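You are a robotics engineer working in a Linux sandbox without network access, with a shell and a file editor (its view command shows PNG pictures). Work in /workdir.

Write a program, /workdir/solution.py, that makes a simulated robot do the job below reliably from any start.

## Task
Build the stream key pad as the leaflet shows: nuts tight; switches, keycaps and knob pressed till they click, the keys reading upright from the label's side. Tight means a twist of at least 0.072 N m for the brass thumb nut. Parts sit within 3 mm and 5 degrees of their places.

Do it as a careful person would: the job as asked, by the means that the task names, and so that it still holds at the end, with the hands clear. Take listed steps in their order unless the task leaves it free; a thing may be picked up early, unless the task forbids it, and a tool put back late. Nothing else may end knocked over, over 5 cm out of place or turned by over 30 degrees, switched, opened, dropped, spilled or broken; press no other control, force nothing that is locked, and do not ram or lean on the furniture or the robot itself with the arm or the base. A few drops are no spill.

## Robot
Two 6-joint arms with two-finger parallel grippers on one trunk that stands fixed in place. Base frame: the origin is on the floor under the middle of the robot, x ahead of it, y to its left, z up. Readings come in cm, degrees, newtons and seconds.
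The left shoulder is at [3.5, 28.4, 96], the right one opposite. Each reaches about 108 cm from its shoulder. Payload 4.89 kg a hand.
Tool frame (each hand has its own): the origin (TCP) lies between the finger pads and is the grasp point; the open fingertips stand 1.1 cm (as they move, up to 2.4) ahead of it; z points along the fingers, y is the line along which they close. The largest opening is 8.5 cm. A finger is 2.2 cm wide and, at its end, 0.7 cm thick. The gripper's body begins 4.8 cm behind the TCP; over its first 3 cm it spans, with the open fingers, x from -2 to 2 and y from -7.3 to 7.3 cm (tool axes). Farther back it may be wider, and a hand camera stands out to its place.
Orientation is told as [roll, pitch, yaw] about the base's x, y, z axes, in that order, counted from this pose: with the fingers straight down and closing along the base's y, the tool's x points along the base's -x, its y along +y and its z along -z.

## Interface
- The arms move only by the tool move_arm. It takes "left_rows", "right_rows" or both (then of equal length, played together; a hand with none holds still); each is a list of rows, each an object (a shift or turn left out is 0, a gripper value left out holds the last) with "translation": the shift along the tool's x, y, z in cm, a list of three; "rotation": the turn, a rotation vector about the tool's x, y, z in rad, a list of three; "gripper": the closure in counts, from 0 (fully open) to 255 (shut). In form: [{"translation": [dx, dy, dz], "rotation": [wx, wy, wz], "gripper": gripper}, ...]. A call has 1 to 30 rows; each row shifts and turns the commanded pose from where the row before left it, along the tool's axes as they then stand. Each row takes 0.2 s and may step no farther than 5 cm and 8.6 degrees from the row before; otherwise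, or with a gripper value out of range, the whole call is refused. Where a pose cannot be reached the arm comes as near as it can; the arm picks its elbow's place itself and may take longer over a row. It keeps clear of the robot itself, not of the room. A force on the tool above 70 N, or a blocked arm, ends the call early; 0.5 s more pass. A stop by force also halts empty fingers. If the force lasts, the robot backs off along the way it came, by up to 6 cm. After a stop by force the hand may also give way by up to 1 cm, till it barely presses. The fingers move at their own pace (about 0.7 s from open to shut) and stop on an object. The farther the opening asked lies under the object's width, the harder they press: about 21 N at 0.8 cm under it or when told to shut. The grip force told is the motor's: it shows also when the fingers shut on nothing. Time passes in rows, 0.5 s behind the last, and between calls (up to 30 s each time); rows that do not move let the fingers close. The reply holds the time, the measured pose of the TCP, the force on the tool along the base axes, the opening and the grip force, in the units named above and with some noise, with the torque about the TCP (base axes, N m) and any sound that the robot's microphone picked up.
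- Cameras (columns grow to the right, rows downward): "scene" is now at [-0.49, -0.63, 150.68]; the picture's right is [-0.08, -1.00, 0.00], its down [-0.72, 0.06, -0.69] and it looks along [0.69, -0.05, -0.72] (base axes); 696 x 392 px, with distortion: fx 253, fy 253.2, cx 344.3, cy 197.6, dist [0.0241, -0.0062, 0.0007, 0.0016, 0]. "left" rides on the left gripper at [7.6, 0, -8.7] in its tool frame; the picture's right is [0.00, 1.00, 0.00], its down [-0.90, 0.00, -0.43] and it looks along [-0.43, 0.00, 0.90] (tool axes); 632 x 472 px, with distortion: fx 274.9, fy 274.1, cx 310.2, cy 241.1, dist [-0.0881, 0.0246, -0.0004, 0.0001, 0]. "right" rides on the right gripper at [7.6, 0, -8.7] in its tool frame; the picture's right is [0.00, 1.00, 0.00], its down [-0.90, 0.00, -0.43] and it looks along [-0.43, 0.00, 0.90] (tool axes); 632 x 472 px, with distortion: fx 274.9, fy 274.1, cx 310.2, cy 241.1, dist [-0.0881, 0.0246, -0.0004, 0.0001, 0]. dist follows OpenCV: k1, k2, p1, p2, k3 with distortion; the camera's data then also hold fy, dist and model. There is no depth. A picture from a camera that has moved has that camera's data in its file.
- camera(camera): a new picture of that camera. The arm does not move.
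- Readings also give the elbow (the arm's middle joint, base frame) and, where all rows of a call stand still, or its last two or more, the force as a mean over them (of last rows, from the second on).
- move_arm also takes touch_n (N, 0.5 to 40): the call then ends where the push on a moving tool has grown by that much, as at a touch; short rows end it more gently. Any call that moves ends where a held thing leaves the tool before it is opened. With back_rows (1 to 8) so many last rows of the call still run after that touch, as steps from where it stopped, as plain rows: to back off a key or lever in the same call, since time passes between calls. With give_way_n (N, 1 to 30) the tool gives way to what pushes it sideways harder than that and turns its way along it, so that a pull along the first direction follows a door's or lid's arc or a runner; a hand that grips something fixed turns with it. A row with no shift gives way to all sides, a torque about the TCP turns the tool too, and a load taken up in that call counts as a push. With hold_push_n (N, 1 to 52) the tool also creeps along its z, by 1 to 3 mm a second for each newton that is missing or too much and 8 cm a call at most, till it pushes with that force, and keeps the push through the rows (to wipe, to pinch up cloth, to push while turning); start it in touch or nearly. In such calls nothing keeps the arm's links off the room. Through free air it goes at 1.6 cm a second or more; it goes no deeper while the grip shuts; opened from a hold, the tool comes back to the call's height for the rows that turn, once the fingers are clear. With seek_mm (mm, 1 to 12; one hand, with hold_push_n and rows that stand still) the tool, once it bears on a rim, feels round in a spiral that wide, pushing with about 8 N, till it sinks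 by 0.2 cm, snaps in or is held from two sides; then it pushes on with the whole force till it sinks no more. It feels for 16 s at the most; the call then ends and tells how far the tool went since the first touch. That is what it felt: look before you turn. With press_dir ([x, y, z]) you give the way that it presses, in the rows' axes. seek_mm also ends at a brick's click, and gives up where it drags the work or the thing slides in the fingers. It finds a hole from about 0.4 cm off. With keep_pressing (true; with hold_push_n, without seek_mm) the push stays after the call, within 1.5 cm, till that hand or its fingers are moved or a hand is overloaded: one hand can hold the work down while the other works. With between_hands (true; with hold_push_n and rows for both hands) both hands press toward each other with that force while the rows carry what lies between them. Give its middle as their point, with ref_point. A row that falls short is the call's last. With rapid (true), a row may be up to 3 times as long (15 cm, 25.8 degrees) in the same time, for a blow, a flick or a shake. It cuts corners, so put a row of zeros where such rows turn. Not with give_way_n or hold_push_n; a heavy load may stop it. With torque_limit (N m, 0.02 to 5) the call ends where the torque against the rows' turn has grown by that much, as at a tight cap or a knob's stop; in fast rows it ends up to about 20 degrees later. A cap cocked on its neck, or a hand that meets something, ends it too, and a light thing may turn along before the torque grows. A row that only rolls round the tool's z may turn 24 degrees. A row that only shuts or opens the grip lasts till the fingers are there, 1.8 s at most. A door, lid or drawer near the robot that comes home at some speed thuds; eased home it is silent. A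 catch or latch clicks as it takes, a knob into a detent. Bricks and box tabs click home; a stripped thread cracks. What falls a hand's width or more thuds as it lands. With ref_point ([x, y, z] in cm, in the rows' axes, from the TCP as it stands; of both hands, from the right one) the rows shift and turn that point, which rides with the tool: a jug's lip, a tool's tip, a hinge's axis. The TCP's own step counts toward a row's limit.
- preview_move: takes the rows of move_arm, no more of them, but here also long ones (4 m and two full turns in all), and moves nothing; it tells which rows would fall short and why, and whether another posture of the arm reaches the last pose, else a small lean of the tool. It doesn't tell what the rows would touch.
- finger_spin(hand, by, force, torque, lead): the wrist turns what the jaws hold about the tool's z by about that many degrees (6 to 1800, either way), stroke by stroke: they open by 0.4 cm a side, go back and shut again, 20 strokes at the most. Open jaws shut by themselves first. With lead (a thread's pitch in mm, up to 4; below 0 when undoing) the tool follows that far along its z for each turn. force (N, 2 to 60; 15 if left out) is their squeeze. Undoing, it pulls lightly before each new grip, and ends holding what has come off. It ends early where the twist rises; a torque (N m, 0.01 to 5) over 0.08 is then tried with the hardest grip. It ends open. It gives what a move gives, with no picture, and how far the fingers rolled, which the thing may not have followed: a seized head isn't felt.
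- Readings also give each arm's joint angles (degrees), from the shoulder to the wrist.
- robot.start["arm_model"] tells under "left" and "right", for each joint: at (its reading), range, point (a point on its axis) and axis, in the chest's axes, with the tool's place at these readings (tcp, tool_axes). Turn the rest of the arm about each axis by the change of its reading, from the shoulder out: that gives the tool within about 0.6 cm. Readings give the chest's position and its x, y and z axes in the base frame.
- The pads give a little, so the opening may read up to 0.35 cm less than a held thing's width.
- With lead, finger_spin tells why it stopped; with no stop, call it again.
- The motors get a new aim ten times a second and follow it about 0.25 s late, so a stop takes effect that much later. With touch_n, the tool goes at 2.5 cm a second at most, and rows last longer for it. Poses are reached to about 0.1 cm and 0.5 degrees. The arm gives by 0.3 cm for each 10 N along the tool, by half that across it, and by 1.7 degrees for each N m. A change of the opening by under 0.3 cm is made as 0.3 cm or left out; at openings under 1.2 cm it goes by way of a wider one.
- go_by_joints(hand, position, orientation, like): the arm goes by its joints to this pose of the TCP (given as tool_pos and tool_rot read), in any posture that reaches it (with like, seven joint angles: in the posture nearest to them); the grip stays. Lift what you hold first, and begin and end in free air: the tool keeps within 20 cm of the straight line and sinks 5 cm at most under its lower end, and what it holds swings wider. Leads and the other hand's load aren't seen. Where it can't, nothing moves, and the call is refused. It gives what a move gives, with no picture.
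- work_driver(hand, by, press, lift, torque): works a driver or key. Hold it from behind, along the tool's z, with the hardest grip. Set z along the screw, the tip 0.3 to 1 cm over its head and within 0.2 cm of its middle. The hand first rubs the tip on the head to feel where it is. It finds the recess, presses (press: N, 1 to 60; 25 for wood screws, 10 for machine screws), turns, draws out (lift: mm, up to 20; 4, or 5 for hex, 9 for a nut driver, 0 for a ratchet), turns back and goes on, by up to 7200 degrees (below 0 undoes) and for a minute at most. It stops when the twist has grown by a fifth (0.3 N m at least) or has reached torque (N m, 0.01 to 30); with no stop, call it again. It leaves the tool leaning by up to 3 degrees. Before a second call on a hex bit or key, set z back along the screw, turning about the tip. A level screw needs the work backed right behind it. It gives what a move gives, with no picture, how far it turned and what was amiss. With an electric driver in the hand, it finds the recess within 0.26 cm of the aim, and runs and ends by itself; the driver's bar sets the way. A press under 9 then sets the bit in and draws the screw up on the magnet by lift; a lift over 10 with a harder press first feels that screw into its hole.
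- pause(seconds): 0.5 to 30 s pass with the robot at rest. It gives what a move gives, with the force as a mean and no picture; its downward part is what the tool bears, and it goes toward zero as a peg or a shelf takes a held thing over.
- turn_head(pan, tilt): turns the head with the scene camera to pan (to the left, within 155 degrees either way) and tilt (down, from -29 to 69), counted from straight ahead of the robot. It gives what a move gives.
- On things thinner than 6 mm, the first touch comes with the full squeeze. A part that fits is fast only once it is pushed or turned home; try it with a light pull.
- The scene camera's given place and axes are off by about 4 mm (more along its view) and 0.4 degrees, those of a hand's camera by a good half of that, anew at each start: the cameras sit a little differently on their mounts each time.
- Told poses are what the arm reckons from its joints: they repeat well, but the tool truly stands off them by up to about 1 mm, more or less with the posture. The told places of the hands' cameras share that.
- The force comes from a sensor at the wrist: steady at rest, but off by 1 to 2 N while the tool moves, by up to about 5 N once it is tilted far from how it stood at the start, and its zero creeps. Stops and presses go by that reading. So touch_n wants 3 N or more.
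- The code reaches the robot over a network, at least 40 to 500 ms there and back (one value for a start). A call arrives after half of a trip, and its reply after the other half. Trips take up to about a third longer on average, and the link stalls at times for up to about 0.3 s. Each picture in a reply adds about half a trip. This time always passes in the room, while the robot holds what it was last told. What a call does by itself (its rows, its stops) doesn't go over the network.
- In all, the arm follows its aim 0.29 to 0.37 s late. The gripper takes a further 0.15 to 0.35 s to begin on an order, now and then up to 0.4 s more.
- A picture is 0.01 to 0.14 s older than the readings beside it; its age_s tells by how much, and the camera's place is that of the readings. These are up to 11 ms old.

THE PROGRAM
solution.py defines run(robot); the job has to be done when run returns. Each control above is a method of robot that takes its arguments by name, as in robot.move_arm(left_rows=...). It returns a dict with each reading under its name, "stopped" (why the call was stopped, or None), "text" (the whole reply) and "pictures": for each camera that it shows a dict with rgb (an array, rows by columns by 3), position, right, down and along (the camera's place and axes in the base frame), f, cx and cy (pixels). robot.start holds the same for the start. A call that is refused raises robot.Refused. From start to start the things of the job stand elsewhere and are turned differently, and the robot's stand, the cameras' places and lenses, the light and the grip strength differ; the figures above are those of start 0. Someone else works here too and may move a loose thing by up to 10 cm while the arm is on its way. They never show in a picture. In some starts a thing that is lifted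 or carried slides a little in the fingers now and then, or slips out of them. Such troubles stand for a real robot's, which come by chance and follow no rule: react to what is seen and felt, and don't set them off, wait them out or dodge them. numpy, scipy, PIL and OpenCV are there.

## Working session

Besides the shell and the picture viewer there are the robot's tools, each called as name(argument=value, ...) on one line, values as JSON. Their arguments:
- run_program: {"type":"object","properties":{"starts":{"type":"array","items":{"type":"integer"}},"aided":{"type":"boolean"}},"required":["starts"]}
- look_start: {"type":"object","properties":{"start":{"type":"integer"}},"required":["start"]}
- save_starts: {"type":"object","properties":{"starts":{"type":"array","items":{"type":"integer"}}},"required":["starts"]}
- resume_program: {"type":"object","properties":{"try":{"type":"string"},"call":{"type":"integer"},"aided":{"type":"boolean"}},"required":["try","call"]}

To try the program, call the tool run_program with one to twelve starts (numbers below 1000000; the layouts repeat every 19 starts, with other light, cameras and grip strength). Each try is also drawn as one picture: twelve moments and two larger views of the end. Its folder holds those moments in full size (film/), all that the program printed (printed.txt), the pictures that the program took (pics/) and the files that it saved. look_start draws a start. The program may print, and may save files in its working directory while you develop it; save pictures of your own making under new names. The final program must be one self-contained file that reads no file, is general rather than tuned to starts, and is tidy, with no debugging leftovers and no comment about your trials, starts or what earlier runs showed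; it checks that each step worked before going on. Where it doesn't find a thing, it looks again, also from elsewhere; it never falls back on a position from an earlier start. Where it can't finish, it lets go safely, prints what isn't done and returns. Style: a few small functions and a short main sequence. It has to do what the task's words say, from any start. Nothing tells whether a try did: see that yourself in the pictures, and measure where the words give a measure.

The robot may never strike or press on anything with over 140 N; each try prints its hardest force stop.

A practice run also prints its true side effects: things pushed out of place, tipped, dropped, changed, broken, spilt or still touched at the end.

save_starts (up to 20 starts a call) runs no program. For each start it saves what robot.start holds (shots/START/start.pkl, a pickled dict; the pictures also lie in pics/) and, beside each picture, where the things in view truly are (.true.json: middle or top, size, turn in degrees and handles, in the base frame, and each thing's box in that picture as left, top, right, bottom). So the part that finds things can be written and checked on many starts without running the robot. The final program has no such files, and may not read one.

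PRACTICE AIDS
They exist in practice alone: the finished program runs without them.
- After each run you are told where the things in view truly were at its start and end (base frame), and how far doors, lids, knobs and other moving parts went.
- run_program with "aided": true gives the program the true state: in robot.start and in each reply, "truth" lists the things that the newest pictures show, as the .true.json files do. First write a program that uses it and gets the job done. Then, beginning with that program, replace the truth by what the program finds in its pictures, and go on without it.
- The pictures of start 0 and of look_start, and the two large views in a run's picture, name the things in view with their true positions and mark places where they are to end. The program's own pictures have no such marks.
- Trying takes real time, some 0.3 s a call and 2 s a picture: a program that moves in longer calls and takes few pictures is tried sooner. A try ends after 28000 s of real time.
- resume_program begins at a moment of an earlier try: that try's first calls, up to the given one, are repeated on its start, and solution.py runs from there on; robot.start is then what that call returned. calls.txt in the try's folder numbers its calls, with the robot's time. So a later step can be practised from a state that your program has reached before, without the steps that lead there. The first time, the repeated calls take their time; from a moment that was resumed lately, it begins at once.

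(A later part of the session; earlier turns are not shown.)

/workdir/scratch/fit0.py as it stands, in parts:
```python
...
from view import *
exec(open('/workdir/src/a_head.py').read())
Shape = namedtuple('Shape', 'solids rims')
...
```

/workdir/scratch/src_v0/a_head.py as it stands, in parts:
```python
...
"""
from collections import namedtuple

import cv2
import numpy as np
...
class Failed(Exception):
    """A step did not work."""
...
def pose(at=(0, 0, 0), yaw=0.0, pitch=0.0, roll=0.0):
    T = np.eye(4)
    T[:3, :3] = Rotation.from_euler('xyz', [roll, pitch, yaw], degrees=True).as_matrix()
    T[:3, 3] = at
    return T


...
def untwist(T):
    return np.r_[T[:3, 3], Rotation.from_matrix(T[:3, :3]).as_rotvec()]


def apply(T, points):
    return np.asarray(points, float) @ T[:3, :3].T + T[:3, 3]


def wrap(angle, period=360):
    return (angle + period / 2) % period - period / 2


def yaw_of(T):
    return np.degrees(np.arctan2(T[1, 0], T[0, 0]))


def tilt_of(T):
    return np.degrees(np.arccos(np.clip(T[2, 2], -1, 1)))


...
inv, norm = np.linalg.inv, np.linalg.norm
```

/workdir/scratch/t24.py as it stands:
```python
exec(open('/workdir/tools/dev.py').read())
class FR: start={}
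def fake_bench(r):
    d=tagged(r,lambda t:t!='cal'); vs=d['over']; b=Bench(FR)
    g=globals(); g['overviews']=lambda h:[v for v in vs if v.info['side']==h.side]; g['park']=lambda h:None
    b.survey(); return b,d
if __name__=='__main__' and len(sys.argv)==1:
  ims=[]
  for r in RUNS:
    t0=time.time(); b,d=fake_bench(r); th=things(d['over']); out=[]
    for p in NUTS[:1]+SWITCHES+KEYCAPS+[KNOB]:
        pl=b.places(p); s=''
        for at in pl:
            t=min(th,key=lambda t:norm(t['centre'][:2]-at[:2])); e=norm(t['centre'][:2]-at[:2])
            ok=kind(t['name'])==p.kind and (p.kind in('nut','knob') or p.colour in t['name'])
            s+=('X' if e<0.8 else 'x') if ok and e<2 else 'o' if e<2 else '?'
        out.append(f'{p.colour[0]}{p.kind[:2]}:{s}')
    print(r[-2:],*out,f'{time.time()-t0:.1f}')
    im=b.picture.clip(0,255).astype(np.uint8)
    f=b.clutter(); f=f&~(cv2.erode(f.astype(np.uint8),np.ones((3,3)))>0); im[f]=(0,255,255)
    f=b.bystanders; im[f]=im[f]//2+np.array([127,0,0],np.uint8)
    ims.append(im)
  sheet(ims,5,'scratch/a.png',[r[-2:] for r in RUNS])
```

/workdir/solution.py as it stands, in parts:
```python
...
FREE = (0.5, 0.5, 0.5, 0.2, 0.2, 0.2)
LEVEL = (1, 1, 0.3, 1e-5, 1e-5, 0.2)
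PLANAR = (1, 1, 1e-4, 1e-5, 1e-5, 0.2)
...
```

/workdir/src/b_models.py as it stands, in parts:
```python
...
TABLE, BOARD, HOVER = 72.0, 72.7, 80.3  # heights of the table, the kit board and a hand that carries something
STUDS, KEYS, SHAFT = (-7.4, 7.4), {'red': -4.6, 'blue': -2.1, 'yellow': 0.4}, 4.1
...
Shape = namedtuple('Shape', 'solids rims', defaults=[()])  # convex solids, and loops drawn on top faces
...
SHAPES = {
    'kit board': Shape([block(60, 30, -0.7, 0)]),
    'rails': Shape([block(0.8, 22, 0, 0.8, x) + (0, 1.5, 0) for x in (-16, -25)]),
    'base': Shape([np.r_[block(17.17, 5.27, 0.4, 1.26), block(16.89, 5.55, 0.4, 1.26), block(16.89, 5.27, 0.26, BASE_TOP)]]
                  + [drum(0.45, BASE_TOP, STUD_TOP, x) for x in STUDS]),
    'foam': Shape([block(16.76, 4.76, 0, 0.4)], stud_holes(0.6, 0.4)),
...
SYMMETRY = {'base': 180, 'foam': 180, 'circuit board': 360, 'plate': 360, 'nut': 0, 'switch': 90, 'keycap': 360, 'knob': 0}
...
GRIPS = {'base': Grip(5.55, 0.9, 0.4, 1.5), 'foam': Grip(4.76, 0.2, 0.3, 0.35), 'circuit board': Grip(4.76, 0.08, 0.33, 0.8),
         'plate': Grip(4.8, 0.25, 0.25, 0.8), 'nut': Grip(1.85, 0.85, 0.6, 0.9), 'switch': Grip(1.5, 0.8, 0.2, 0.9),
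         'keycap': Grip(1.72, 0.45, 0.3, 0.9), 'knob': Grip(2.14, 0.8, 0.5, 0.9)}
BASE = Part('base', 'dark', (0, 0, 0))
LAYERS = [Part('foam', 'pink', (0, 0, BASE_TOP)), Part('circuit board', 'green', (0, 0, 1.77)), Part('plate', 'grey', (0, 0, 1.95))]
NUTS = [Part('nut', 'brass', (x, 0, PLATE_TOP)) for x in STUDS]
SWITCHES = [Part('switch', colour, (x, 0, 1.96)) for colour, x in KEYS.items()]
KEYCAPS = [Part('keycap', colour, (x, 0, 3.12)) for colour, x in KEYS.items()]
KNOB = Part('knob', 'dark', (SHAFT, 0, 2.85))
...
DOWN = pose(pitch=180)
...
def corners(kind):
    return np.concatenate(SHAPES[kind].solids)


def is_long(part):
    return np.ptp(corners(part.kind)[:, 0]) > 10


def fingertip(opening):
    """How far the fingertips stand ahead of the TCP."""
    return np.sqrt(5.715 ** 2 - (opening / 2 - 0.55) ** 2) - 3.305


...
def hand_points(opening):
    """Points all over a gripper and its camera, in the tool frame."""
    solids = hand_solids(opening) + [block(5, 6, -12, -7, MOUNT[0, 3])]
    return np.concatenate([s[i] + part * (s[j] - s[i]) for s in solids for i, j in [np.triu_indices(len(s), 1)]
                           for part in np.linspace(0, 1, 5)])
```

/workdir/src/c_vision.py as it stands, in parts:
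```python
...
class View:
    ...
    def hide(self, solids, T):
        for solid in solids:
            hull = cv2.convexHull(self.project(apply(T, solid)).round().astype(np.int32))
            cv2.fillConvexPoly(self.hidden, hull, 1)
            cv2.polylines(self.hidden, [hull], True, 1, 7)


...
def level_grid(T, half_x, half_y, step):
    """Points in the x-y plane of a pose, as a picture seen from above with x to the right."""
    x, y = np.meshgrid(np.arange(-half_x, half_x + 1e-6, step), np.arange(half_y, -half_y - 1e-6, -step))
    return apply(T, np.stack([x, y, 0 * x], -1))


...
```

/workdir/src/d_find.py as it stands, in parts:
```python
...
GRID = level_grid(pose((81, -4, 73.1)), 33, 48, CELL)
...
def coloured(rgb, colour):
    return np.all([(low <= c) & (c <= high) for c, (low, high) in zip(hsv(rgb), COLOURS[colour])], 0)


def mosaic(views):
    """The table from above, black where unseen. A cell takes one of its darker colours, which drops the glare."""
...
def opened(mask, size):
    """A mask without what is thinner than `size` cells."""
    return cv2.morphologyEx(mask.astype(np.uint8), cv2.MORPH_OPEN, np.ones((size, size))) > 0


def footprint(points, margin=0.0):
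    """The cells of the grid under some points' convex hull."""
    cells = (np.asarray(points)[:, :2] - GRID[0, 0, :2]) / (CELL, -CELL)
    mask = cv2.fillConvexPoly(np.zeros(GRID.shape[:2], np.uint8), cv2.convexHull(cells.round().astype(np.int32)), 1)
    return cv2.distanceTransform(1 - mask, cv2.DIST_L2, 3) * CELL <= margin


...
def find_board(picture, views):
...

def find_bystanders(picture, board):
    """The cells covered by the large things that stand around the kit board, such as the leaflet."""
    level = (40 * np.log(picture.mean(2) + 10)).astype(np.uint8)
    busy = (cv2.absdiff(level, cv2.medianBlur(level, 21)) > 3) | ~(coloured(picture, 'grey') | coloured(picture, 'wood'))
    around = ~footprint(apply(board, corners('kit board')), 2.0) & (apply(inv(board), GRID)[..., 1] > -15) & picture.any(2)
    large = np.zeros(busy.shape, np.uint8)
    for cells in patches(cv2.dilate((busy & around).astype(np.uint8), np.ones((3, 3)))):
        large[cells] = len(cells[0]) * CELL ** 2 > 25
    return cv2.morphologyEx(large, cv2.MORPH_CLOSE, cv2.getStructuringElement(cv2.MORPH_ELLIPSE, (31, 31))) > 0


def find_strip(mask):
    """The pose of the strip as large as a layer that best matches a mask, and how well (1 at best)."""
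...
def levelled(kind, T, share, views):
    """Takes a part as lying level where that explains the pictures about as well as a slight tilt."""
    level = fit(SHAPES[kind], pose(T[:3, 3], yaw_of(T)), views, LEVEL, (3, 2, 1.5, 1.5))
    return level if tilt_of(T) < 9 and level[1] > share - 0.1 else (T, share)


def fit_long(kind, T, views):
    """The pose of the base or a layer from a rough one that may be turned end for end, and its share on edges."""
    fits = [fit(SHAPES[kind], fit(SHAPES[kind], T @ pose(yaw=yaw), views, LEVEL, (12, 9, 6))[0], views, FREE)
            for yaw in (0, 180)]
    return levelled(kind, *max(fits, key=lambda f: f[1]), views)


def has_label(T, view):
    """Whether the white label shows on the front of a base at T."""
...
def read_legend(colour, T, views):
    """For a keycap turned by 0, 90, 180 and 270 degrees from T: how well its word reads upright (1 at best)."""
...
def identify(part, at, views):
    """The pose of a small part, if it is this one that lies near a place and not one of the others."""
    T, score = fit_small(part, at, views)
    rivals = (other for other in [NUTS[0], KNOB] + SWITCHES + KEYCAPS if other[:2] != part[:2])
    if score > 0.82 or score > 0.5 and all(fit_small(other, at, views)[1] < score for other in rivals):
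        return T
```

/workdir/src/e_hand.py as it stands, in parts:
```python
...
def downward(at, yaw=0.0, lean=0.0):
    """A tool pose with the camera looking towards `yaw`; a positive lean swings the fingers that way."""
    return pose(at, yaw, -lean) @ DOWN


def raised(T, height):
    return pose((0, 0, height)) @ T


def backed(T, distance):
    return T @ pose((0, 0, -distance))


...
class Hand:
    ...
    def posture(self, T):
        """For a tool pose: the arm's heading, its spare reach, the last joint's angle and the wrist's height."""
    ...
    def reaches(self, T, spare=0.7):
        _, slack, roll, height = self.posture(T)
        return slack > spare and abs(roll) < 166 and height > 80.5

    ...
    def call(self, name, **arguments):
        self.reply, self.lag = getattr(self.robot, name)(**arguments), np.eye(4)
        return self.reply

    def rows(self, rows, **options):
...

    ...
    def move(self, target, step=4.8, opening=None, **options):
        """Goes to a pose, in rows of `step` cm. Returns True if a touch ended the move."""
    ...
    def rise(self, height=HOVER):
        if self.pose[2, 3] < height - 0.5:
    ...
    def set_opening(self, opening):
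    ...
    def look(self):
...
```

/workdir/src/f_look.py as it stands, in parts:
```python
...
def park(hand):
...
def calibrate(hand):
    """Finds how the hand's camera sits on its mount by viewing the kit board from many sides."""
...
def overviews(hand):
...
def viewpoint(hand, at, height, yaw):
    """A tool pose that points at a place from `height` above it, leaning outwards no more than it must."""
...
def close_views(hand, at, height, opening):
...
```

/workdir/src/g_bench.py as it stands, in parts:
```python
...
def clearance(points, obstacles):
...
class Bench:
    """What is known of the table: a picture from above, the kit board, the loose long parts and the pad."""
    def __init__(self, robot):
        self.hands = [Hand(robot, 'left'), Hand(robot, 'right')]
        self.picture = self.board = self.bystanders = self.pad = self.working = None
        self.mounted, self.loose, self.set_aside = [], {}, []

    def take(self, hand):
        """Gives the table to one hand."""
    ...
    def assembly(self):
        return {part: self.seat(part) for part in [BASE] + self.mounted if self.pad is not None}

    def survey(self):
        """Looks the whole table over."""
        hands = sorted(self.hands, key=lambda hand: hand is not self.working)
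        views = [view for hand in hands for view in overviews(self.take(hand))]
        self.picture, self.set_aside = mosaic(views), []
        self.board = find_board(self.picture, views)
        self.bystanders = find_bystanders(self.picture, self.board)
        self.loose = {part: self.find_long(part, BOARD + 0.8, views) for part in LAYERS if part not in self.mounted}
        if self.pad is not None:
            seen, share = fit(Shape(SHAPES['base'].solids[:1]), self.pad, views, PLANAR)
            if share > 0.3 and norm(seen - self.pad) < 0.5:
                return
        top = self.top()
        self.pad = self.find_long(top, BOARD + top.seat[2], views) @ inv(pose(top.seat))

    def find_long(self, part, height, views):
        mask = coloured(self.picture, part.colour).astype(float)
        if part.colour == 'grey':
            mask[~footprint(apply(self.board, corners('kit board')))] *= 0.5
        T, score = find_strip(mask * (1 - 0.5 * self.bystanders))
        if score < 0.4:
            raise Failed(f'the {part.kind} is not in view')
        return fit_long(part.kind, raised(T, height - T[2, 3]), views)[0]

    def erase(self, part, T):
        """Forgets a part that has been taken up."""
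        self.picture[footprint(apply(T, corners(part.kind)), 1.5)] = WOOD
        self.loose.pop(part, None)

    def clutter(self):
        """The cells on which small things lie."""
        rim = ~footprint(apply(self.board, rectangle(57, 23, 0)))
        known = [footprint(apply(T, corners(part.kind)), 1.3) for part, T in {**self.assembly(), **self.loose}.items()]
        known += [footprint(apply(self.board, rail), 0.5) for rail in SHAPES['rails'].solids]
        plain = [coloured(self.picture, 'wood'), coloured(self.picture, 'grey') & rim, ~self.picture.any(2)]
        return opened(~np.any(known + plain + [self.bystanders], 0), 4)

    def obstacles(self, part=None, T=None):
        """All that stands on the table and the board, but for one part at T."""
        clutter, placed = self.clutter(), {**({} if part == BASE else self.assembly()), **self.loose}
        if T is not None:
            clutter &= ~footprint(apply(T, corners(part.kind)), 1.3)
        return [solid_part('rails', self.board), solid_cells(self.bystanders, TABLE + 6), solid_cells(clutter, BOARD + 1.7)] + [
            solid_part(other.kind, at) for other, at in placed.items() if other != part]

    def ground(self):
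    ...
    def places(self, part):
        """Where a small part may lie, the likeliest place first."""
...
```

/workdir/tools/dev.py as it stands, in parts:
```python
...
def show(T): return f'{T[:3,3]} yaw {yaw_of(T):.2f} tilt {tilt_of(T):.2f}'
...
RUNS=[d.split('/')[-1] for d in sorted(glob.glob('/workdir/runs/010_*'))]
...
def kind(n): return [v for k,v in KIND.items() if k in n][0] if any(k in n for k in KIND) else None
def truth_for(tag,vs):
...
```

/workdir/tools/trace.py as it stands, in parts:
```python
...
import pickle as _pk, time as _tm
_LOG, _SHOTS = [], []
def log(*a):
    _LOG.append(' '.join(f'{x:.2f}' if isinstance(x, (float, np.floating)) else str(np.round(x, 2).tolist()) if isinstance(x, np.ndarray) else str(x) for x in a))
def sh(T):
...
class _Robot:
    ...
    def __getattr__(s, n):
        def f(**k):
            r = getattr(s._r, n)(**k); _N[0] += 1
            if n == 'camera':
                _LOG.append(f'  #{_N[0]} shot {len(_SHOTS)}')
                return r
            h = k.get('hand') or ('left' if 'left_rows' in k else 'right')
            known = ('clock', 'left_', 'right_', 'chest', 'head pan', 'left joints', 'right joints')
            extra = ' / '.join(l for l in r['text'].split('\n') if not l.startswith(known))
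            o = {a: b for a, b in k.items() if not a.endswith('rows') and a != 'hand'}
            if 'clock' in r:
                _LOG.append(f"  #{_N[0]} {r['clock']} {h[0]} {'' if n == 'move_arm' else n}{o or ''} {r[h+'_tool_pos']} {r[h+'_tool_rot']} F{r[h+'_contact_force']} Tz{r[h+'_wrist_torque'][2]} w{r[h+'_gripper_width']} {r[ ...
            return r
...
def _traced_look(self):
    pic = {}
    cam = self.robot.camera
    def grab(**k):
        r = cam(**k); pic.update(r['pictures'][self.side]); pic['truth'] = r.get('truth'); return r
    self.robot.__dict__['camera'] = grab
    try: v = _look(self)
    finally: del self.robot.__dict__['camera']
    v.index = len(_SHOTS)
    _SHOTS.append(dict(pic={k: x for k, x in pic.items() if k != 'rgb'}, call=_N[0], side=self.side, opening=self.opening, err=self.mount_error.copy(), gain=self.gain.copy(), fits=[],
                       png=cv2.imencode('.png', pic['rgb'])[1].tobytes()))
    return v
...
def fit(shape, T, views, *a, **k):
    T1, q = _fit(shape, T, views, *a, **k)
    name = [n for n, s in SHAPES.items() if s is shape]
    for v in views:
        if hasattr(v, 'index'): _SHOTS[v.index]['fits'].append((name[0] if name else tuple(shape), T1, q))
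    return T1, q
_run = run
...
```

View /workdir/scratch/a.png

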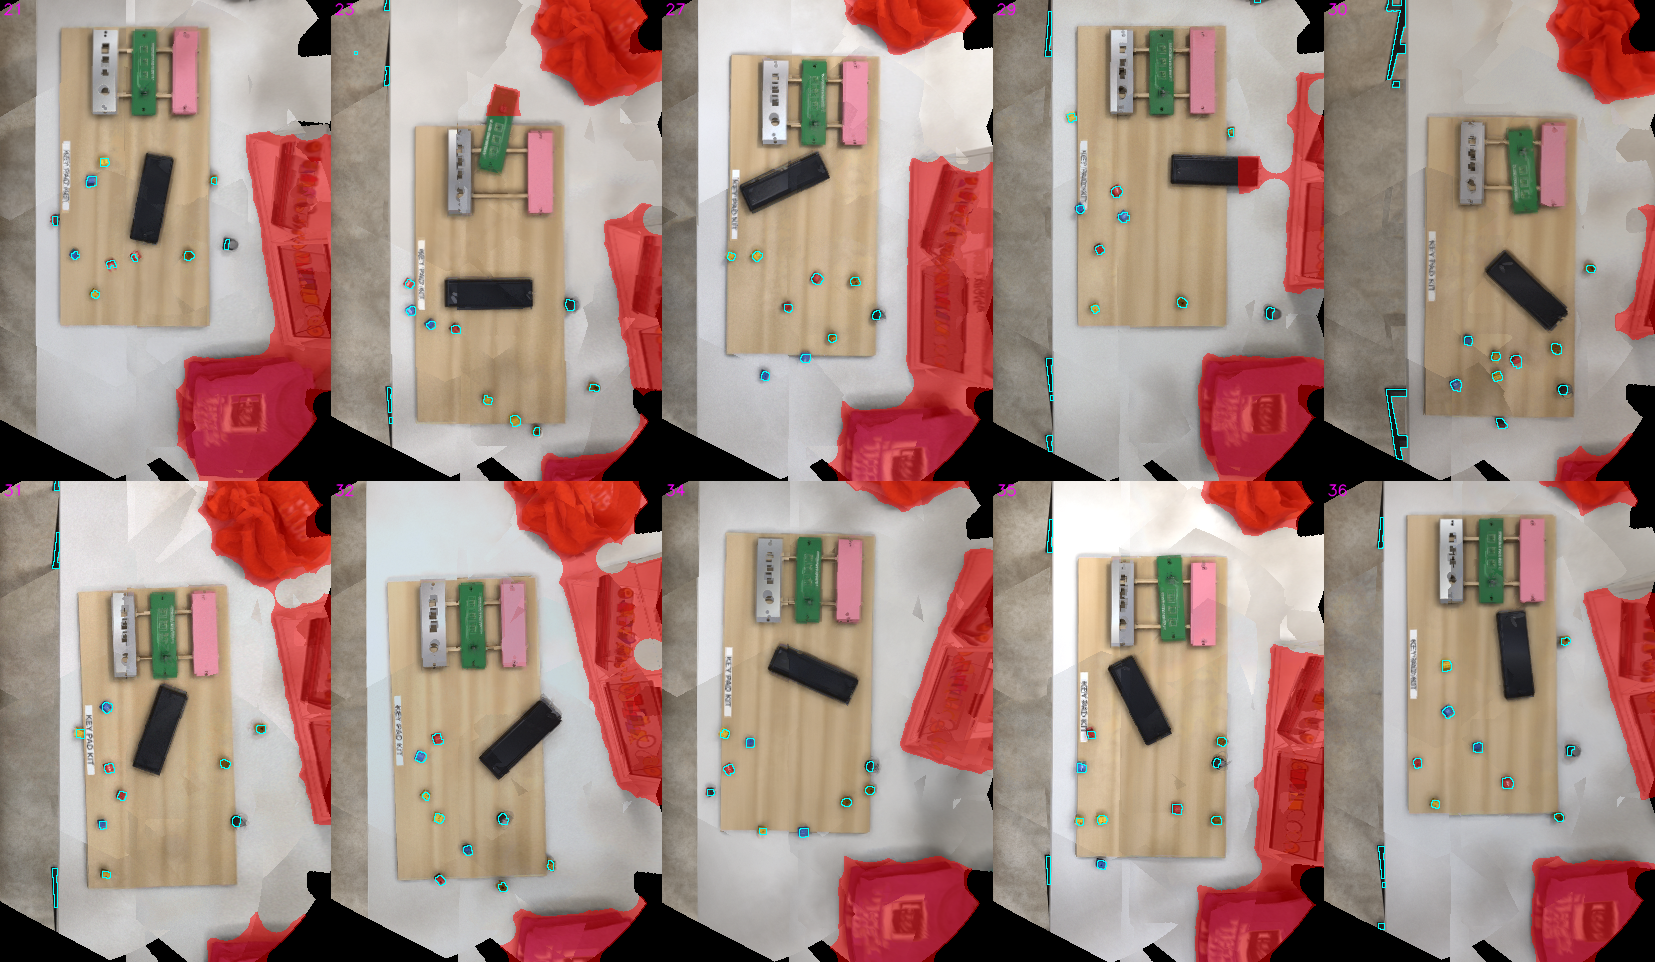

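```bash
cd /workdir && python3 - <<'E'
def sub(path, old, new, count=1):
    s=open(path).read()
    assert old in s, (path, old)
    open(path,'w').write(s.replace(old,new,count))
sub('src/d_find.py','''def find_bystanders(picture, board):
    """The cells covered by the large things that stand around the kit board, such as the leaflet."""''','''def find_bystanders(picture, around):
    """The cells covered by large things, such as the leaflet, in the area around the kit."""''')
sub('src/d_find.py','''    around = ~footprint(apply(board, corners('kit board')), 2.0) & (apply(inv(board), GRID)[..., 1] > -15) & picture.any(2)
''','')
s=open('src/g_bench.py').read()
a=s.index("    def survey("); b=s.index("    def erase(")
s=s[:a]+'''    def survey(self):
        """Looks the whole table over. Returns True if the pad is not where it was thought to be."""
        hands = sorted(self.hands, key=lambda hand: hand is not self.working)
        views = [view for hand in hands for view in overviews(self.take(hand))]
        self.picture, self.set_aside = mosaic(views), []
        self.board = find_board(self.picture, views)
        self.loose = {part: self.find_long(part, BOARD + 0.8, views) for part in LAYERS if part not in self.mounted}
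        if not self.shows_pad(views):
            top, self.ready = self.top(), False
            self.pad = self.find_long(top, BOARD + top.seat[2], views) @ inv(pose(top.seat))
        kit = self.covered(1.5) | footprint(apply(self.board, corners('kit board')), 2.0)
        self.bystanders = find_bystanders(self.picture, self.table(-15) & ~kit) & ~kit

    def shows_pad(self, views):
        if self.pad is None:
            return False
        seen, share = fit(Shape(SHAPES['base'].solids[:1]), self.pad, views, PLANAR)
        return share > 0.3 and norm(seen - self.pad) < 0.5

    def find_long(self, part, height, views):
        weight = np.where(footprint(apply(self.board, corners('kit board'))), 1, 0.6)
        T, score = find_strip(coloured(self.picture, part.colour) * weight)
        if score < 0.45:
            raise Failed(f'the {part.kind} is not in view')
        return fit_long(part.kind, raised(T, height - T[2, 3]), views)[0]

    def table(self, front):
        """The cells in view that lie behind a line along the kit board."""
        return self.picture.any(2) & (apply(inv(self.board), GRID)[..., 1] > front)

    def covered(self, margin):
        placed = {**self.assembly(), **self.loose}
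        return np.any([footprint(apply(T, corners(part.kind)), margin) for part, T in placed.items()], 0)

'''+s[b:]
s=s.replace('''"""Looks the whole table over. Returns True if the pad is not where it was thought to be."""''','''"""Looks the whole table over."""''')
s=s.replace("self.mounted, self.loose, self.set_aside = [], {}, []","self.mounted, self.loose, self.set_aside = [], {}, []\n        self.ready = False  # whether the pad is known to stand where the hands can work on it")
s=s.replace("for part in [BASE] + self.mounted if self.pad is not None}","for part in [BASE] + self.mounted}")
a=s.index("        known = [footprint("); b=s.index("    def obstacles(")
s=s[:a]+'''        plain = coloured(self.picture, 'wood') | coloured(self.picture, 'grey') & rim
        rails = np.any([footprint(apply(self.board, rail), 0.5) for rail in SHAPES['rails'].solids], 0)
        return opened(self.table(-20.5) & ~(plain | rails | self.covered(1.3) | self.bystanders), 4)

'''+s[b:]
open('src/g_bench.py','w').write(s)
E
cat > src/h_plan.py <<'E'


# ---------------------------------------------------------------- choosing grasps and places

Grasp = namedtuple('Grasp', 'cost tool opening turn')  # turn: the part's yaw on its goal; None if it has to be set down first
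Hold = namedtuple('Hold', 'part grip turn origin')  # grip: the part's pose in the tool frame


def strain(hand, tool):
    """How awkward a pose is for an arm."""
    _, slack, roll, _ = hand.posture(tool)
    return (roll / 120) ** 2 + max(0, 2 - slack) if hand.reaches(tool) else np.inf


def closed_on(kind, middle, less):
    """The tool pose of a grip whose fingers point at `middle`, `less` short of the usual depth."""
    return middle @ pose((0, 0, GRIPS[kind].depth - less - fingertip(GRIPS[kind].width)))


def direct_grasps(hand, part, T, goal):
    """Grasps from which a part goes straight to its goal, with the fingers closing across the pad."""
    period = SYMMETRY[part.kind] or 20
    ways = product((0, 1.5, -1.5, 3, -3), (0, 10, -10, 20, -20), (0, 0.15, 0.28)) if is_long(part) else [(0, 0, 0)]
    for (shift, lean, less), side in product(ways, range(0, 360, min(period, 180))):
        grip = closed_on(part.kind, downward((shift, 0, GRIPS[part.kind].middle), side, lean), less)
        for turn in range(0, 360, period):
            if part.kind == 'nut' or (turn + side) % 180 == 0:
                end = goal @ pose(yaw=turn) @ grip
                cost = abs(shift) * (1 + (part == BASE)) + abs(lean) / 8 + 15 * less + max(strain(hand, raised(end, h)) for h in (0, 4))
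                yield cost, T @ grip, turn


def loose_grasps(part, T):
    """Grasps from which a small part is set down upright, or as nearly so as can be."""
    middle = apply(T, (0, 0, GRIPS[part.kind].middle))
    for side in range(0, 360, SYMMETRY[part.kind] and 90 or 20):
        across = (T @ pose(yaw=side))[:3, 1]
        slant, yaw = np.degrees(np.arcsin(abs(across[2]))), np.degrees(np.arctan2(-across[0], across[1]))
        for lean, less in product(range(-45, 31, 15), (-0.3, 0, 0.25, 0.5) if slant < 46 else ()):
            tool = closed_on(part.kind, downward(middle, yaw, lean), less)
            crooked = np.degrees(np.arccos(np.clip(-tool[:3, 2] @ T[:3, 2], -1, 1)))
            left = tilt_of(upright_lean(inv(tool) @ T) @ inv(tool) @ T)
            yield 10 + (slant + left) / 4 + (crooked + abs(lean)) / 30 + 4 * abs(less + 0.1), tool, None


def upright_lean(grip):
    """The tool's orientation, at yaw 0, that holds a part most nearly upright."""
    return min((downward((0, 0, 0), 0, lean) for lean in range(-50, 31, 5)), key=lambda R: tilt_of(R @ grip))


def choose_grasp(bench, hand, part, T, goal):
    """The cheapest grasp that the arm reaches and that keeps the fingers off everything else."""
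    width, obstacles = GRIPS[part.kind].width, bench.obstacles(part, T) + bench.ground()
    options = [*direct_grasps(hand, part, T, goal), *(() if is_long(part) else loose_grasps(part, T))]
    options = [(cost + max(strain(hand, tool), strain(hand, backed(tool, 5))), tool, turn) for cost, tool, turn in options]
    hands = {gap: np.r_[hand_points(width + 2 * gap), hand_points(width)[::3]] for gap in (0.7, 0.4, 0.2)}
    best = Grasp(200, None, None, None)
    for cost, tool, turn in sorted(options, key=lambda option: option[0]):
        for gap, points in hands.items():
            if cost + 3 * (0.7 - gap) < best.cost:
                overlap = max(0, -clearance(apply(tool, points), obstacles).min() - 0.02)
                best = min(best, Grasp(cost + 3 * (0.7 - gap) + 150 * overlap, tool, width + 2 * gap, turn), key=lambda g: g.cost)
    if best.tool is None:
        raise Failed(f'there is no way to grasp the {name(part)}')
    return best


def spare_reach(hand, points):
    return min(hand.posture(downward(at))[1] for at in np.reshape(points, (-1, 3)))


def hand_for(bench, at, goal):
    """The hand that reaches a place best; one that also reaches the goal comes first."""
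    def merit(hand):
        spare = spare_reach(hand, [*at[:2], HOVER])
        return spare + 100 * (min(spare, spare_reach(hand, [*goal[:2, 3], HOVER])) > 1.5)
    return bench.take(max(bench.hands, key=merit))


def free_spots(bench, obstacles, half_x, half_y, yaws):
    """Poses on the kit board at which a rectangle stays clear of the edges and of all things, each with its room."""
    outline_ = level_grid(pose((0, 0, 0.3)), half_x, half_y, 0.5).reshape(-1, 3)
    for at, yaw in product(level_grid(bench.board, 27, 12, 1.5).reshape(-1, 3), yaws):
        room = room_at(bench, obstacles, apply(pose(at, yaw), outline_))
        if room > 0:
            yield pose(at, yaw), room


def room_at(bench, obstacles, points):
    edge = ((30, 15) - np.abs(apply(inv(bench.board), points)[:, :2])).min()
    return min(edge, clearance(points, obstacles).min()) if edge > 0 else edge


def pad_cost(bench, obstacles, T):
    """How badly a pose of the pad suits the work: too far for a hand, too crowded or too near the board's edge."""
    left, right = (spare_reach(hand, apply(T, [(x, 0, HOVER - BOARD) for x in STUDS])) for hand in bench.hands)
    body, sides = (level_grid(T @ pose((0, 0, z)), x, y, 0.7).reshape(-1, 3) for x, y, z in ((8.4, 2.8, 0.3), (4.9, 4.2, 0.9)))
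    crowding = max(0, 0.8 - room_at(bench, obstacles, body)) + max(0, -clearance(sides, obstacles).min())
    return 20 * crowding + 100 * (left < 2) + 15 * (right < 2) + 50 * (tilt_of(T) > 2)


def better_pad_pose(bench):
    """Where the pad should be moved to, or None if it may stay."""
    obstacles = bench.obstacles(BASE)
    cost = pad_cost(bench, obstacles, bench.pad)
    if cost < 12:
        return None
    spots = [T for T, room in free_spots(bench, obstacles, 9, 3.5, range(0, 180, 15))]
    costs = [pad_cost(bench, obstacles, T) + 0.1 * norm(T[:3, 3] - bench.pad[:3, 3]) + abs(wrap(yaw_of(T) - yaw_of(bench.pad), 180)) / 60
             + sum(0.5 * max(0, 7 - spare_reach(hand, apply(T, [(x, 0, 7) for x in STUDS]))) for hand in bench.hands)
             + 2 * max(0, 2.5 - room_at(bench, obstacles, apply(T, corners('base')))) for T in spots]
    return spots[np.argmin(costs)] if spots and min(costs) < cost else None


def aside_pose(bench, hand):
    """A tool pose that stands the held part on a free spot from which it can be taken to its seat."""
    part, grip = hand.hold[:2]
    seat, lean, options = bench.seat(part)[:3, 3] + (0, 0, 4), upright_lean(grip), []
    for spot, room in free_spots(bench, bench.obstacles(), 1, 1, [0]):
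        at = spot[:3, 3] + (0, 0, 4)
        onward = max(spare_reach(other, [at, seat]) for other in bench.hands)
        options.append((3 * max(0, 4 - room) + 10 * max(0, 4 - onward) + max(0, 4 - spare_reach(hand, at)) + 0.05 * norm(at - seat), spot))
    for _, spot in sorted(options, key=lambda option: option[0]):
        tools = [pose(yaw=yaw) @ lean for yaw in range(0, 360, 15)]
        tools = [pose(spot[:3, 3] - [*(R @ grip)[:2, 3], apply(R @ grip, corners(part.kind))[:, 2].min()]) @ R for R in tools]
        tool = min(tools, key=lambda tool: strain(hand, tool) + strain(hand, raised(tool, 5)))
        if hand.reaches(tool) and hand.reaches(raised(tool, 5)):
            return tool
    raise Failed(f'there is no room to set the {name(part)} down')
E
cat > src/i_job.py <<'E'


# ---------------------------------------------------------------- finding, taking and setting down

def locate(bench, part):
    """Finds a loose part from close by. Returns the hand that saw it and its pose."""
    for at in [bench.loose[part][:3, 3]] if is_long(part) else bench.places(part):
        hand = hand_for(bench, at, bench.seat(part))
        if is_long(part):
            T, share = fit_long(part.kind, bench.loose[part], close_views(hand, at, 9, 6.5))
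            if share > 0.45:
                return hand, T
        else:
            T = identify(part, at, close_views(hand, at, 7.3, 3.6))
            fixed = [bench.seat(other)[:3, 3] for other in bench.mounted if other.kind == part.kind]
            if T is not None and all(norm(T[:3, 3] - seat) > 1 for seat in fixed):
                return hand, T
    raise Failed(f'the {name(part)} is not where it was seen')


def pick_up(bench, hand, part, T, goal):
    grasp, grip = choose_grasp(bench, hand, part, T, goal), GRIPS[part.kind]
    log('grasp', name(part), hand.side, sh(T), 'cost', grasp.cost, 'open', grasp.opening, 'turn', grasp.turn, untwist(inv(T) @ grasp.tool @ DOWN) * K)
    hand.move(backed(grasp.tool, min(8, (HOVER - grasp.tool[2, 3]) / -grasp.tool[2, 2])), opening=grasp.opening)
    hand.move(backed(grasp.tool, 2), step=2)
    if hand.move(grasp.tool, step=0.4, touch_n=4) and norm(hand.pose[:3, 3] - grasp.tool[:3, 3]) > 0.3:
        raise Failed(f'something is in the way of the {name(part)}')
    hand.set_opening(grip.width - grip.squeeze)
    hand.rows([{}])
    if abs(hand.opening - grip.width) > 0.45 and part.kind != 'foam':
        raise Failed(f'the fingers missed the {name(part)}')
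    held = inv(hand.pose) @ T
    held[1, 3] -= apply(held, (0, 0, grip.middle))[1]
    hand.hold = Hold(part, held, grasp.turn, T)
    if part != BASE:
        bench.erase(part, T)
    hand.rise()


def let_go(hand):
    """Opens the fingers a little and draws them back."""
    hand.hold = None
    hand.set_opening(min(8.5, hand.opening + 1.3))
    hand.move(backed(hand.pose, 2.5), step=1.5)
    hand.rise()


def set_down(hand, tool):
    hand.move(raised(tool, HOVER - tool[2, 3]))
    hand.move(raised(tool, 2), step=2)
    hand.move(raised(tool, -0.4), step=0.35, touch_n=3)
    let_go(hand)


def set_aside(bench, hand):
    """Puts what a hand holds out of the way: a layer back where it lay, a small part on a free spot."""
    part, grip, _, origin = hand.hold
    hand.rise()
    tool = origin @ inv(grip) if is_long(part) else aside_pose(bench, hand)
    set_down(hand, tool)
    bench.set_aside = [apply(tool @ grip, (0, 0, 0.5))]


def fetch(bench, part):
    """Returns a hand that holds a part so that it can go to its seat, after as many regrips as that takes."""
    for _ in range(6):
        hand, T = locate(bench, part)
        bench.set_aside = []
        pick_up(bench, hand, part, T, bench.seat(part))
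        if hand.hold.turn is not None:
            return hand
        set_aside(bench, hand)
    raise Failed(f'the {name(part)} will not stand upright')


# ---------------------------------------------------------------- the pad

def measure_pad(bench):
    """Finds the pad from close by, and its front by the label."""
    top = bench.top()
    T = bench.seat(top)
    hand = hand_for(bench, T[:3, 3], T)
    T, share = fit_long(top.kind, T, covering(close_views(hand, T[:3, 3], 9, 6.5), bench))
    if share < 0.4:
        raise Failed('the pad is not where it was seen')
    T = max((T @ inv(pose(top.seat)) @ pose(yaw=yaw) for yaw in (0, 180)), key=lambda T: T[:3, 1] @ (T[:3, 3] - hand.shoulder))
    hand.move(viewpoint(hand, apply(T, (0, -7, 0)), 9, yaw_of(T) + 90), opening=8.5)
    bench.pad = T if has_label(T, hand.look()) else T @ pose(yaw=180)
    log('pad', sh(bench.pad), share)
    return hand


def set_up_pad(bench):
    """Makes sure that the pad stands level, free and within reach."""
    for _ in range(4):
        hand, goal = measure_pad(bench), better_pad_pose(bench)
        if goal is None:
            bench.ready = True
            return
        log('move pad to', sh(goal))
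        pick_up(bench, hand, BASE, bench.pad, goal)
        bench.pad = goal @ pose(yaw=hand.hold.turn)
        bench.picture[footprint(apply(hand.hold.origin, corners('base')), 1.5)] = WOOD
        set_down(hand, bench.pad @ inv(hand.hold.grip))
    raise Failed('the pad cannot be brought within reach')


def covering(views, bench):
    """Marks in the views what the small parts on the pad cover."""
    for view, part in product(views, bench.mounted):
        if not is_long(part):
            view.hide(SHAPES[part.kind].solids, bench.seat(part))
    return views


def side_views(hand, tool, pad):
    """Views from either side of a tool pose above the pad."""
    views = []
    for side in (5, -5):
        beside = pose(side * pad[:3, 1]) @ tool
        hand.move(raised(beside if hand.reaches(beside) else tool, HOVER - tool[2, 3]))
        views.append(hand.look())
        if hand.hold:
            views[-1].hide(SHAPES[hand.hold.part.kind].solids, views[-1].tool @ hand.hold.grip)
    return views


def track_pad(bench, views):
    """Measures the pad anew in the frame of the hand that took the views."""
    top = bench.top()
    T, share = fit(SHAPES[top.kind], bench.seat(top), covering(views, bench), LEVEL)
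    log('track', untwist(inv(bench.seat(top)) @ T) * K, share)
    if share < 0.35:
        bench.ready = False
        raise Failed('the pad has moved')
    bench.pad = T @ inv(pose(top.seat))


def offset(part, T, wanted):
    """How far a part's pose is from a wanted one: the distance and the angle."""
    d = untwist(inv(wanted) @ T)
    return norm(d[:3]), np.degrees(norm(d[3:] if SYMMETRY[part.kind] else d[3:5]))


def check_grip(hand):
    """Measures how the part sits in the fingers."""
    part, grip = hand.hold[:2]
    view, turn = hand.look(), 0.1 if SYMMETRY[part.kind] else 1e-5
    slack = (0.5, 0.5, 0.001, 0.05, 0.05, turn) if not is_long(part) else FREE
    T, share = fit(SHAPES[part.kind], view.tool @ grip, [view], slack)
    shift, angle = offset(part, T, view.tool @ grip)
    log('held', untwist(inv(view.tool @ grip) @ T) * K, share, hand.opening)
    if share < 0.4 or not is_long(part) and (shift > 0.15 or angle > 5):
        raise Failed(f'the {name(part)} has slipped in the fingers')
    if part.kind == 'keycap' and read_legend(part.colour, T, [view]).argmax():
        raise Failed(f'the {name(part)} is held the wrong way round')
    if is_long(part) and (shift > 0.4 or angle > 3 or part.kind != 'foam'):
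        hand.hold = hand.hold._replace(grip=inv(view.tool) @ T)
    else:
        hand.hold = hand.hold._replace(grip=grip @ pose((*(inv(view.tool @ grip) @ T)[:2, 3] * (part.kind != 'foam'), 0)))


def lower_onto_seat(bench, hand):
    """Brings the held part over its seat and down till it touches. Returns the tool pose that would seat it."""
    def goal():
        return bench.seat(hand.hold.part, hand.hold.turn) @ inv(hand.hold.grip)

    track_pad(bench, side_views(hand, goal(), bench.pad))
    hand.move(raised(goal(), HOVER - goal()[2, 3]))
    check_grip(hand)
    hand.move(raised(goal(), 2.1), step=1)
    hand.move(raised(goal(), -0.25), step=0.25, touch_n=3)
    log('down', untwist(inv(goal()) @ hand.pose) * K)
    return goal()


def height_over(hand, tool):
    return hand.pose[2, 3] - tool[2, 3]


def push(hand, force, **options):
    """Presses along the fingers. Returns True if something clicked."""
    text = hand.rows([{}] * 5, hold_push_n=force, **options)['text']
    return 'snap' in text or 'click' in text


def press_home(hand, goal):
    """Presses the held part in and lets go; if it has not clicked by then, the shut fingertips press on its top."""
    part, grip = hand.hold[:2]
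    clicked = push(hand, 6)
    log('pushed', height_over(hand, goal))
    if height_over(hand, goal) > 0.27:
        clicked = push(hand, 10, seek_mm=3)
        log('sought', untwist(inv(goal) @ hand.pose) * K)
    if height_over(hand, goal) > 0.27:
        raise Failed(f'the {name(part)} does not go in')
    clicked = clicked or any(push(hand, force) for force in (15, 24))
    log('clicked', clicked, height_over(hand, goal))
    hand.rows([{}])
    let_go(hand)
    if not clicked:
        top = raised(goal, corners(part.kind)[:, 2].max() - GRIPS[part.kind].middle + GRIPS[part.kind].depth)
        hand.move(raised(top, 1.5), opening=0)
        hand.move(raised(top, -0.3), step=0.25, touch_n=3)
        push(hand, 35)
        hand.rise()


def spin(hand, angle, torque):
    """Screws a nut on by some angle. Returns True once it resists with the torque."""
    reply = hand.call('finger_spin', hand=hand.side, by=angle, lead=0.7, torque=torque)
    if 'nothing' in reply['text']:
        raise Failed('the nut is not between the fingers')
    return 'rose to the torque' in reply['text']


def screw_tight(hand):
    hand.hold = None
    if not any(spin(hand, 1800, 0.085) for _ in range(5)):
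        raise Failed('the nut does not get tight')
    spin(hand, 60, 0.11)
    hand.rise()


def inspect(bench, hand, part, turn):
    """Checks that a part sits on its seat."""
    views = side_views(hand, hand.pose, bench.pad)
    seat = bench.seat(part, turn)
    T, share = fit(SHAPES[part.kind], seat, covering(views, bench), FREE[:5] + (0.2 if SYMMETRY[part.kind] else 1e-5,))
    shift, angle = offset(part, T, seat)
    log('sits', name(part), untwist(inv(seat) @ T) * K, share)
    if share < 0.35 or shift > 0.3 or angle > 6:
        raise Failed(f'the {name(part)} does not sit right')


def mount(bench, part):
    hand = fetch(bench, part)
    turn, goal = hand.hold.turn, lower_onto_seat(bench, hand)
    if is_long(part):
        if height_over(hand, goal) > 0.6:
            raise Failed(f'the {name(part)} does not go over the studs')
        let_go(hand)
    elif part.kind == 'nut':
        screw_tight(hand)
    else:
        press_home(hand, goal)
    inspect(bench, hand, part, turn)
    bench.mounted.append(part)


def retighten(bench, part):
    """Tries a nut again, as the other one's pull on the foam may have eased it."""
    hand = hand_for(bench, bench.seat(part)[:3, 3], bench.seat(part))
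    grip = closed_on('nut', downward((0, 0, GRIPS['nut'].middle)), 0.1)
    turn = min(range(0, 360, 20), key=lambda turn: strain(hand, bench.seat(part, turn) @ grip))
    track_pad(bench, side_views(hand, bench.seat(part, turn) @ grip, bench.pad))
    tool = bench.seat(part, turn) @ grip
    hand.move(raised(tool, 2.5), opening=3.0)
    if hand.move(tool, step=0.4, touch_n=4) and height_over(hand, tool) > 0.3:
        raise Failed('something is in the way of the nut')
    screw_tight(hand)


def persist(bench, step, *arguments):
    """Does a step. After a mishap the hands are freed and the table is looked over before it is tried again."""
    for attempt in range(7):
        try:
            if attempt:
                free_hands(bench)
                bench.survey()
            if not bench.ready:
                set_up_pad(bench)
            return step(bench, *arguments)
        except Failed as trouble:
            print(f'{trouble}; trying again'); log('TROUBLE', trouble)
    raise Failed('giving up')


def free_hands(bench):
    for hand in bench.hands:
        if hand.hold:
            set_aside(bench, hand)
        elif hand.pose[2, 3] < HOVER - 1:
            let_go(hand)


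def run(robot):
    bench = Bench(robot)
    try:
        for hand in bench.hands:
            park(hand)
        for hand in bench.hands[::-1]:
            calibrate(bench.take(hand))
        bench.survey()
        for part in LAYERS + NUTS:
            persist(bench, mount, part)
        persist(bench, retighten, NUTS[0])
        for part in SWITCHES + KEYCAPS + [KNOB]:
            persist(bench, mount, part)
        print('done')
    except Failed as trouble:
        print('not done', trouble)
    park(bench.working)
E
python3 - <<'E'
def sub(path, old, new, count=1):
    s=open(path).read()
    assert old in s, (path, old)
    open(path,'w').write(s.replace(old,new,count))
sub('/workdir/src/a_head.py','from collections import namedtuple\n','from collections import namedtuple\nfrom itertools import product\n')
sub('/workdir/src/b_models.py','def is_long(part):','''def name(part):
    return f'{part.colour} {part.kind}' if part.colour in KEYS else part.kind


def is_long(part):''')
sub('/workdir/tools/trace.py',"_LOG, _SHOTS = [], []","_LOG, _SHOTS = [], []\nK = np.array([1, 1, 1, 57.3, 57.3, 57.3])")
E
cat > scratch/t25.py <<'E'
import sys; sys.argv.append('x')
exec(open('/workdir/scratch/t24.py').read())
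K = np.array([1, 1, 1, 57.3, 57.3, 57.3])
PART={(p.kind,p.colour):p for p in LAYERS+NUTS+SWITCHES+KEYCAPS+[KNOB]}
def desc(hand,T,g):
    d=untwist(inv(T)@g.tool@DOWN)*K
    return f"{hand.side[0]} c{g.cost:.1f} o{g.opening:.1f} {'dir' if g.turn is not None else 'LOOSE lean%.0f'%tilt_of(g.tool@DOWN)}"
for r in RUNS[int(sys.argv[1])::2]:
    b,d=fake_bench(r); t0=time.time()
    goal=better_pad_pose(b); out=[]
    print(r[-2:],'pad',show(b.pad),'cost %.1f'%pad_cost(b,b.obstacles(BASE),b.pad),'->',goal is not None and show(goal)+' cost %.1f'%pad_cost(b,b.obstacles(BASE),goal),f'{time.time()-t0:.1f}s')
    if goal is not None:
        h=hand_for(b,b.pad[:3,3],b.pad); out.append('base '+desc(h,b.pad,choose_grasp(b,h,BASE,b.pad,goal)))
        b.picture[footprint(apply(b.pad, corners('base')), 1.5)] = WOOD; b.pad=goal
    for tag,vs in sorted(d.items(),key=lambda kv:{'foam':0,'circuit board':1,'plate':2}.get(kind(kv[0]),3)):
        k=kind(tag)
        if k in(None,'base'): continue
        p=[p for p in PART.values() if p.kind==k and (k not in('switch','keycap') or p.colour in tag)][0]
        t0=time.time()
        if is_long(p): T,q=fit_long(k,b.loose[p],vs)
        else:
            T=identify(p,truth_for(tag,vs)[1],vs)
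            if T is None: out.append(f'{tag} NOT IDENTIFIED'); continue
            t=truth_for(tag,vs)[0]
            if abs(tilt_of(T)-t['tilt'])>6 or k=='keycap' and abs(wrap(yaw_of(T)-t['yaw']))>8: out.append(f"[{tag} {show(T)} vs {t['yaw']} {t['tilt']}]")
        h=hand_for(b,T[:3,3],b.seat(p)); t1=time.time()
        try: g=choose_grasp(b,h,p,T,b.seat(p))
        except Failed as e: out.append(str(e)); continue
        s=f'{p.colour[0]}{k[:2]} t{tilt_of(T):.0f} '+desc(h,T,g); b.erase(p,T) if is_long(p) else 0
        if g.turn is None:
            h.hold=Hold(p,inv(g.tool)@T,None,T); A=aside_pose(b,h); s+=f' -> {(A@h.hold.grip)[:2,3].round()} tilt {tilt_of(A@h.hold.grip):.0f}'; h.hold=None
        if g.cost>1.5: out.append(s+f' {time.time()-t1:.1f}s')
    print('    '+'\n    '.join(out))
E
(python3 scratch/t25.py 0 > scratch/o1 2>&1 &  python3 scratch/t25.py 1 > scratch/o2 2>&1; wait; cat scratch/o1 scratch/o2)
```

```text
21 pad [78.175  4.383 72.485] yaw -101.04 tilt 0.00 cost 15.0 -> [70.519  2.921 72.7  ] yaw 60.00 tilt 0.00 cost 0.0 2.8s
    base l c0.9 o6.9 dir
    rsw t105 l c22.0 o2.9 LOOSE lean30 -> [78. -2.] tilt 25 0.4s
    bnu t45 l c20.0 o3.2 LOOSE lean0 -> [78. 15.] tilt 5 0.8s
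    dkn t0 r c11.4 o3.5 LOOSE lean15 -> [80.  1.] tilt 0 0.6s
27 pad [72.465  7.571 72.533] yaw -154.92 tilt 0.00 cost 0.0 -> False 0.0s
    
30 pad [ 88.321 -14.157  72.505] yaw -44.00 tilt 0.00 cost 115.0 -> [77.538 -9.346 72.7  ] yaw 60.00 tilt 0.00 cost 0.0 4.0s
    base r c0.3 o6.9 dir
    pfo t0 l c4.6 o5.2 dir 0.2s
    rsw t102 r c20.2 o2.9 LOOSE lean30 -> [ 82. -18.] tilt 22 0.4s
    bnu t0 r c13.4 o3.2 LOOSE lean30 -> [88. -9.] tilt 0 0.7s
32 pad [85.556 -7.405 72.621] yaw 43.42 tilt 0.00 cost 197.5 -> [76.807 -5.414 72.7  ] yaw 60.00 tilt 0.00 cost 0.0 3.2s
    base r c0.2 o6.9 dir
    bnu t45 r c17.2 o3.2 LOOSE lean0 -> [72.  3.] tilt 15 0.7s
35 pad [77.168  0.271 72.638] yaw -62.39 tilt 0.00 cost 0.0 -> False 0.0s
    dkn t0 r c11.4 o3.5 LOOSE lean15 -> [ 74. -12.] tilt 0 0.7s
    bnu t0 r c11.4 o3.2 LOOSE lean15 -> [ 83. -13.] tilt 0 0.8s
23 pad [ 79.227 -14.7    72.555] yaw 0.57 tilt 0.00 cost 100.0 -> [75.389 -6.483 72.7  ] yaw 45.00 tilt 0.00 cost 0.0 3.8s
    base r c0.1 o6.9 dir
    rke t0 r c13.6 o3.1 LOOSE lean15 -> [ 78. -15.] tilt 0 0.6s
    bke t17 r c17.4 o2.1 dir 0.1s
    yke t0 r c1.6 o3.1 dir 0.1s
    dkn t21 r c15.5 o2.9 LOOSE lean15 -> [84. -9.] tilt 6 0.7s
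    bnu t0 r c12.4 o3.2 LOOSE lean15 -> [86. -8.] tilt 0 0.8s
29 pad [92.061  9.94  72.354] yaw -1.87 tilt 1.36 cost 242.8 -> [75.489 -7.517 72.7  ] yaw 45.00 tilt 0.00 cost 0.0 3.8s
    base l c3.4 o6.9 dir
    yke t0 l c13.5 o3.1 LOOSE lean15 -> [84.  4.] tilt 0 0.6s
    bnu t49 l c33.8 o3.2 LOOSE lean15 -> [84.  4.] tilt 34 1.0s
    dkn t0 r c13.4 o3.5 LOOSE lean30 -> [86. -9.] tilt 0 0.7s
31 pad [79.689 -5.693 72.728] yaw -108.92 tilt 0.00 cost 0.0 -> False 0.0s
    bnu t0 r c11.4 o3.2 LOOSE lean15 -> [ 85. -16.] tilt 0 0.8s
    bnu t0 r c13.4 o3.2 LOOSE lean30 -> [ 85. -16.] tilt 0 0.8s
34 pad [77.902  5.634 72.754] yaw -23.36 tilt 0.00 cost 15.0 -> [73.554  3.708 72.7  ] yaw 150.00 tilt 0.00 cost 0.0 4.8s
    base l c0.0 o6.9 dir
    rsw t140 r c30.6 o2.9 LOOSE lean30 -> [75. -7.] tilt 60 0.4s
    [yellow pad keycap [60.223 -6.282 72.805] yaw -34.17 tilt 9.24 vs -34.0 0]
    yke t9 r c9.5 o3.1 dir 0.1s
36 pad [86.054  9.452 72.467] yaw -83.98 tilt 0.00 cost 15.0 -> [79.739  5.983 72.7  ] yaw 120.00 tilt 0.00 cost 0.0 3.3s
    base l c0.5 o6.9 dir
    bnu t0 l c12.4 o3.2 LOOSE lean15 -> [72. 18.] tilt 0 0.8s
    dkn t0 r c11.7 o3.5 LOOSE lean15 -> [71. 18.] tilt 0 0.7s
```

```bash
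cd /workdir && sed -i 's/\bname(part)/title(part)/g' src/*.py && sed -i 's/tilt_of(T) < 9 and/tilt_of(T) < 14 and/' src/d_find.py && sed -i 's/outline_/area/g' src/h_plan.py && cat > tools/mk.sh <<'E'
#!/bin/bash
# solution.py with tracing; an optional experiment file replaces run()
cd /workdir
cat src/[a-y]_*.py $1 tools/trace.py > solution.py
python3 -c "import solution"
E
python3 - <<'E'
p='/workdir/tools/trace.py'; s=open(p).read()
s=s.replace("""        if hasattr(v, 'index'): _SHOTS[v.index]['fits'].append((name[0] if name else tuple(shape), T1, q))
    return T1, q""","""        if hasattr(v, 'index'): f = _SHOTS[v.index]['fits']; f.append((name[0] if name else tuple(shape), T1, q)); del f[:-2]
    return T1, q
_fit_small = fit_small
def fit_small(part, at, views):
    T, q = _fit_small(part, at, views)
    log('  small', title(part), sh(T), q)
    if q > 0.6:
        for v in views: _SHOTS[v.index]['fits'] = [(part.kind, T, q)]
    return T, q""")
s=s.replace("extra = ' / '.join(l for l in r['text'].split('\\n') if not l.startswith(known))","extra = ' / '.join(l for l in r['text'].split('\\n') if not l.startswith(known)).replace('the force on the tool changed by as much as was asked; the commanded pose now lies on the row\\'s line, as far along as the tool got', 'touch')")
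s=s.replace("cv2.imencode('.png', pic['rgb'])","cv2.imencode('.jpg', pic['rgb'], [cv2.IMWRITE_JPEG_QUALITY, 97, cv2.IMWRITE_JPEG_SAMPLING_FACTOR, cv2.IMWRITE_JPEG_SAMPLING_FACTOR_444])")
open(p,'w').write(s)
E
tools/mk.sh; df -h . | tail -1; du -sh runs
```

```text
/dev/vda        252G  2.2G   79G   3% /
779M	runs
```

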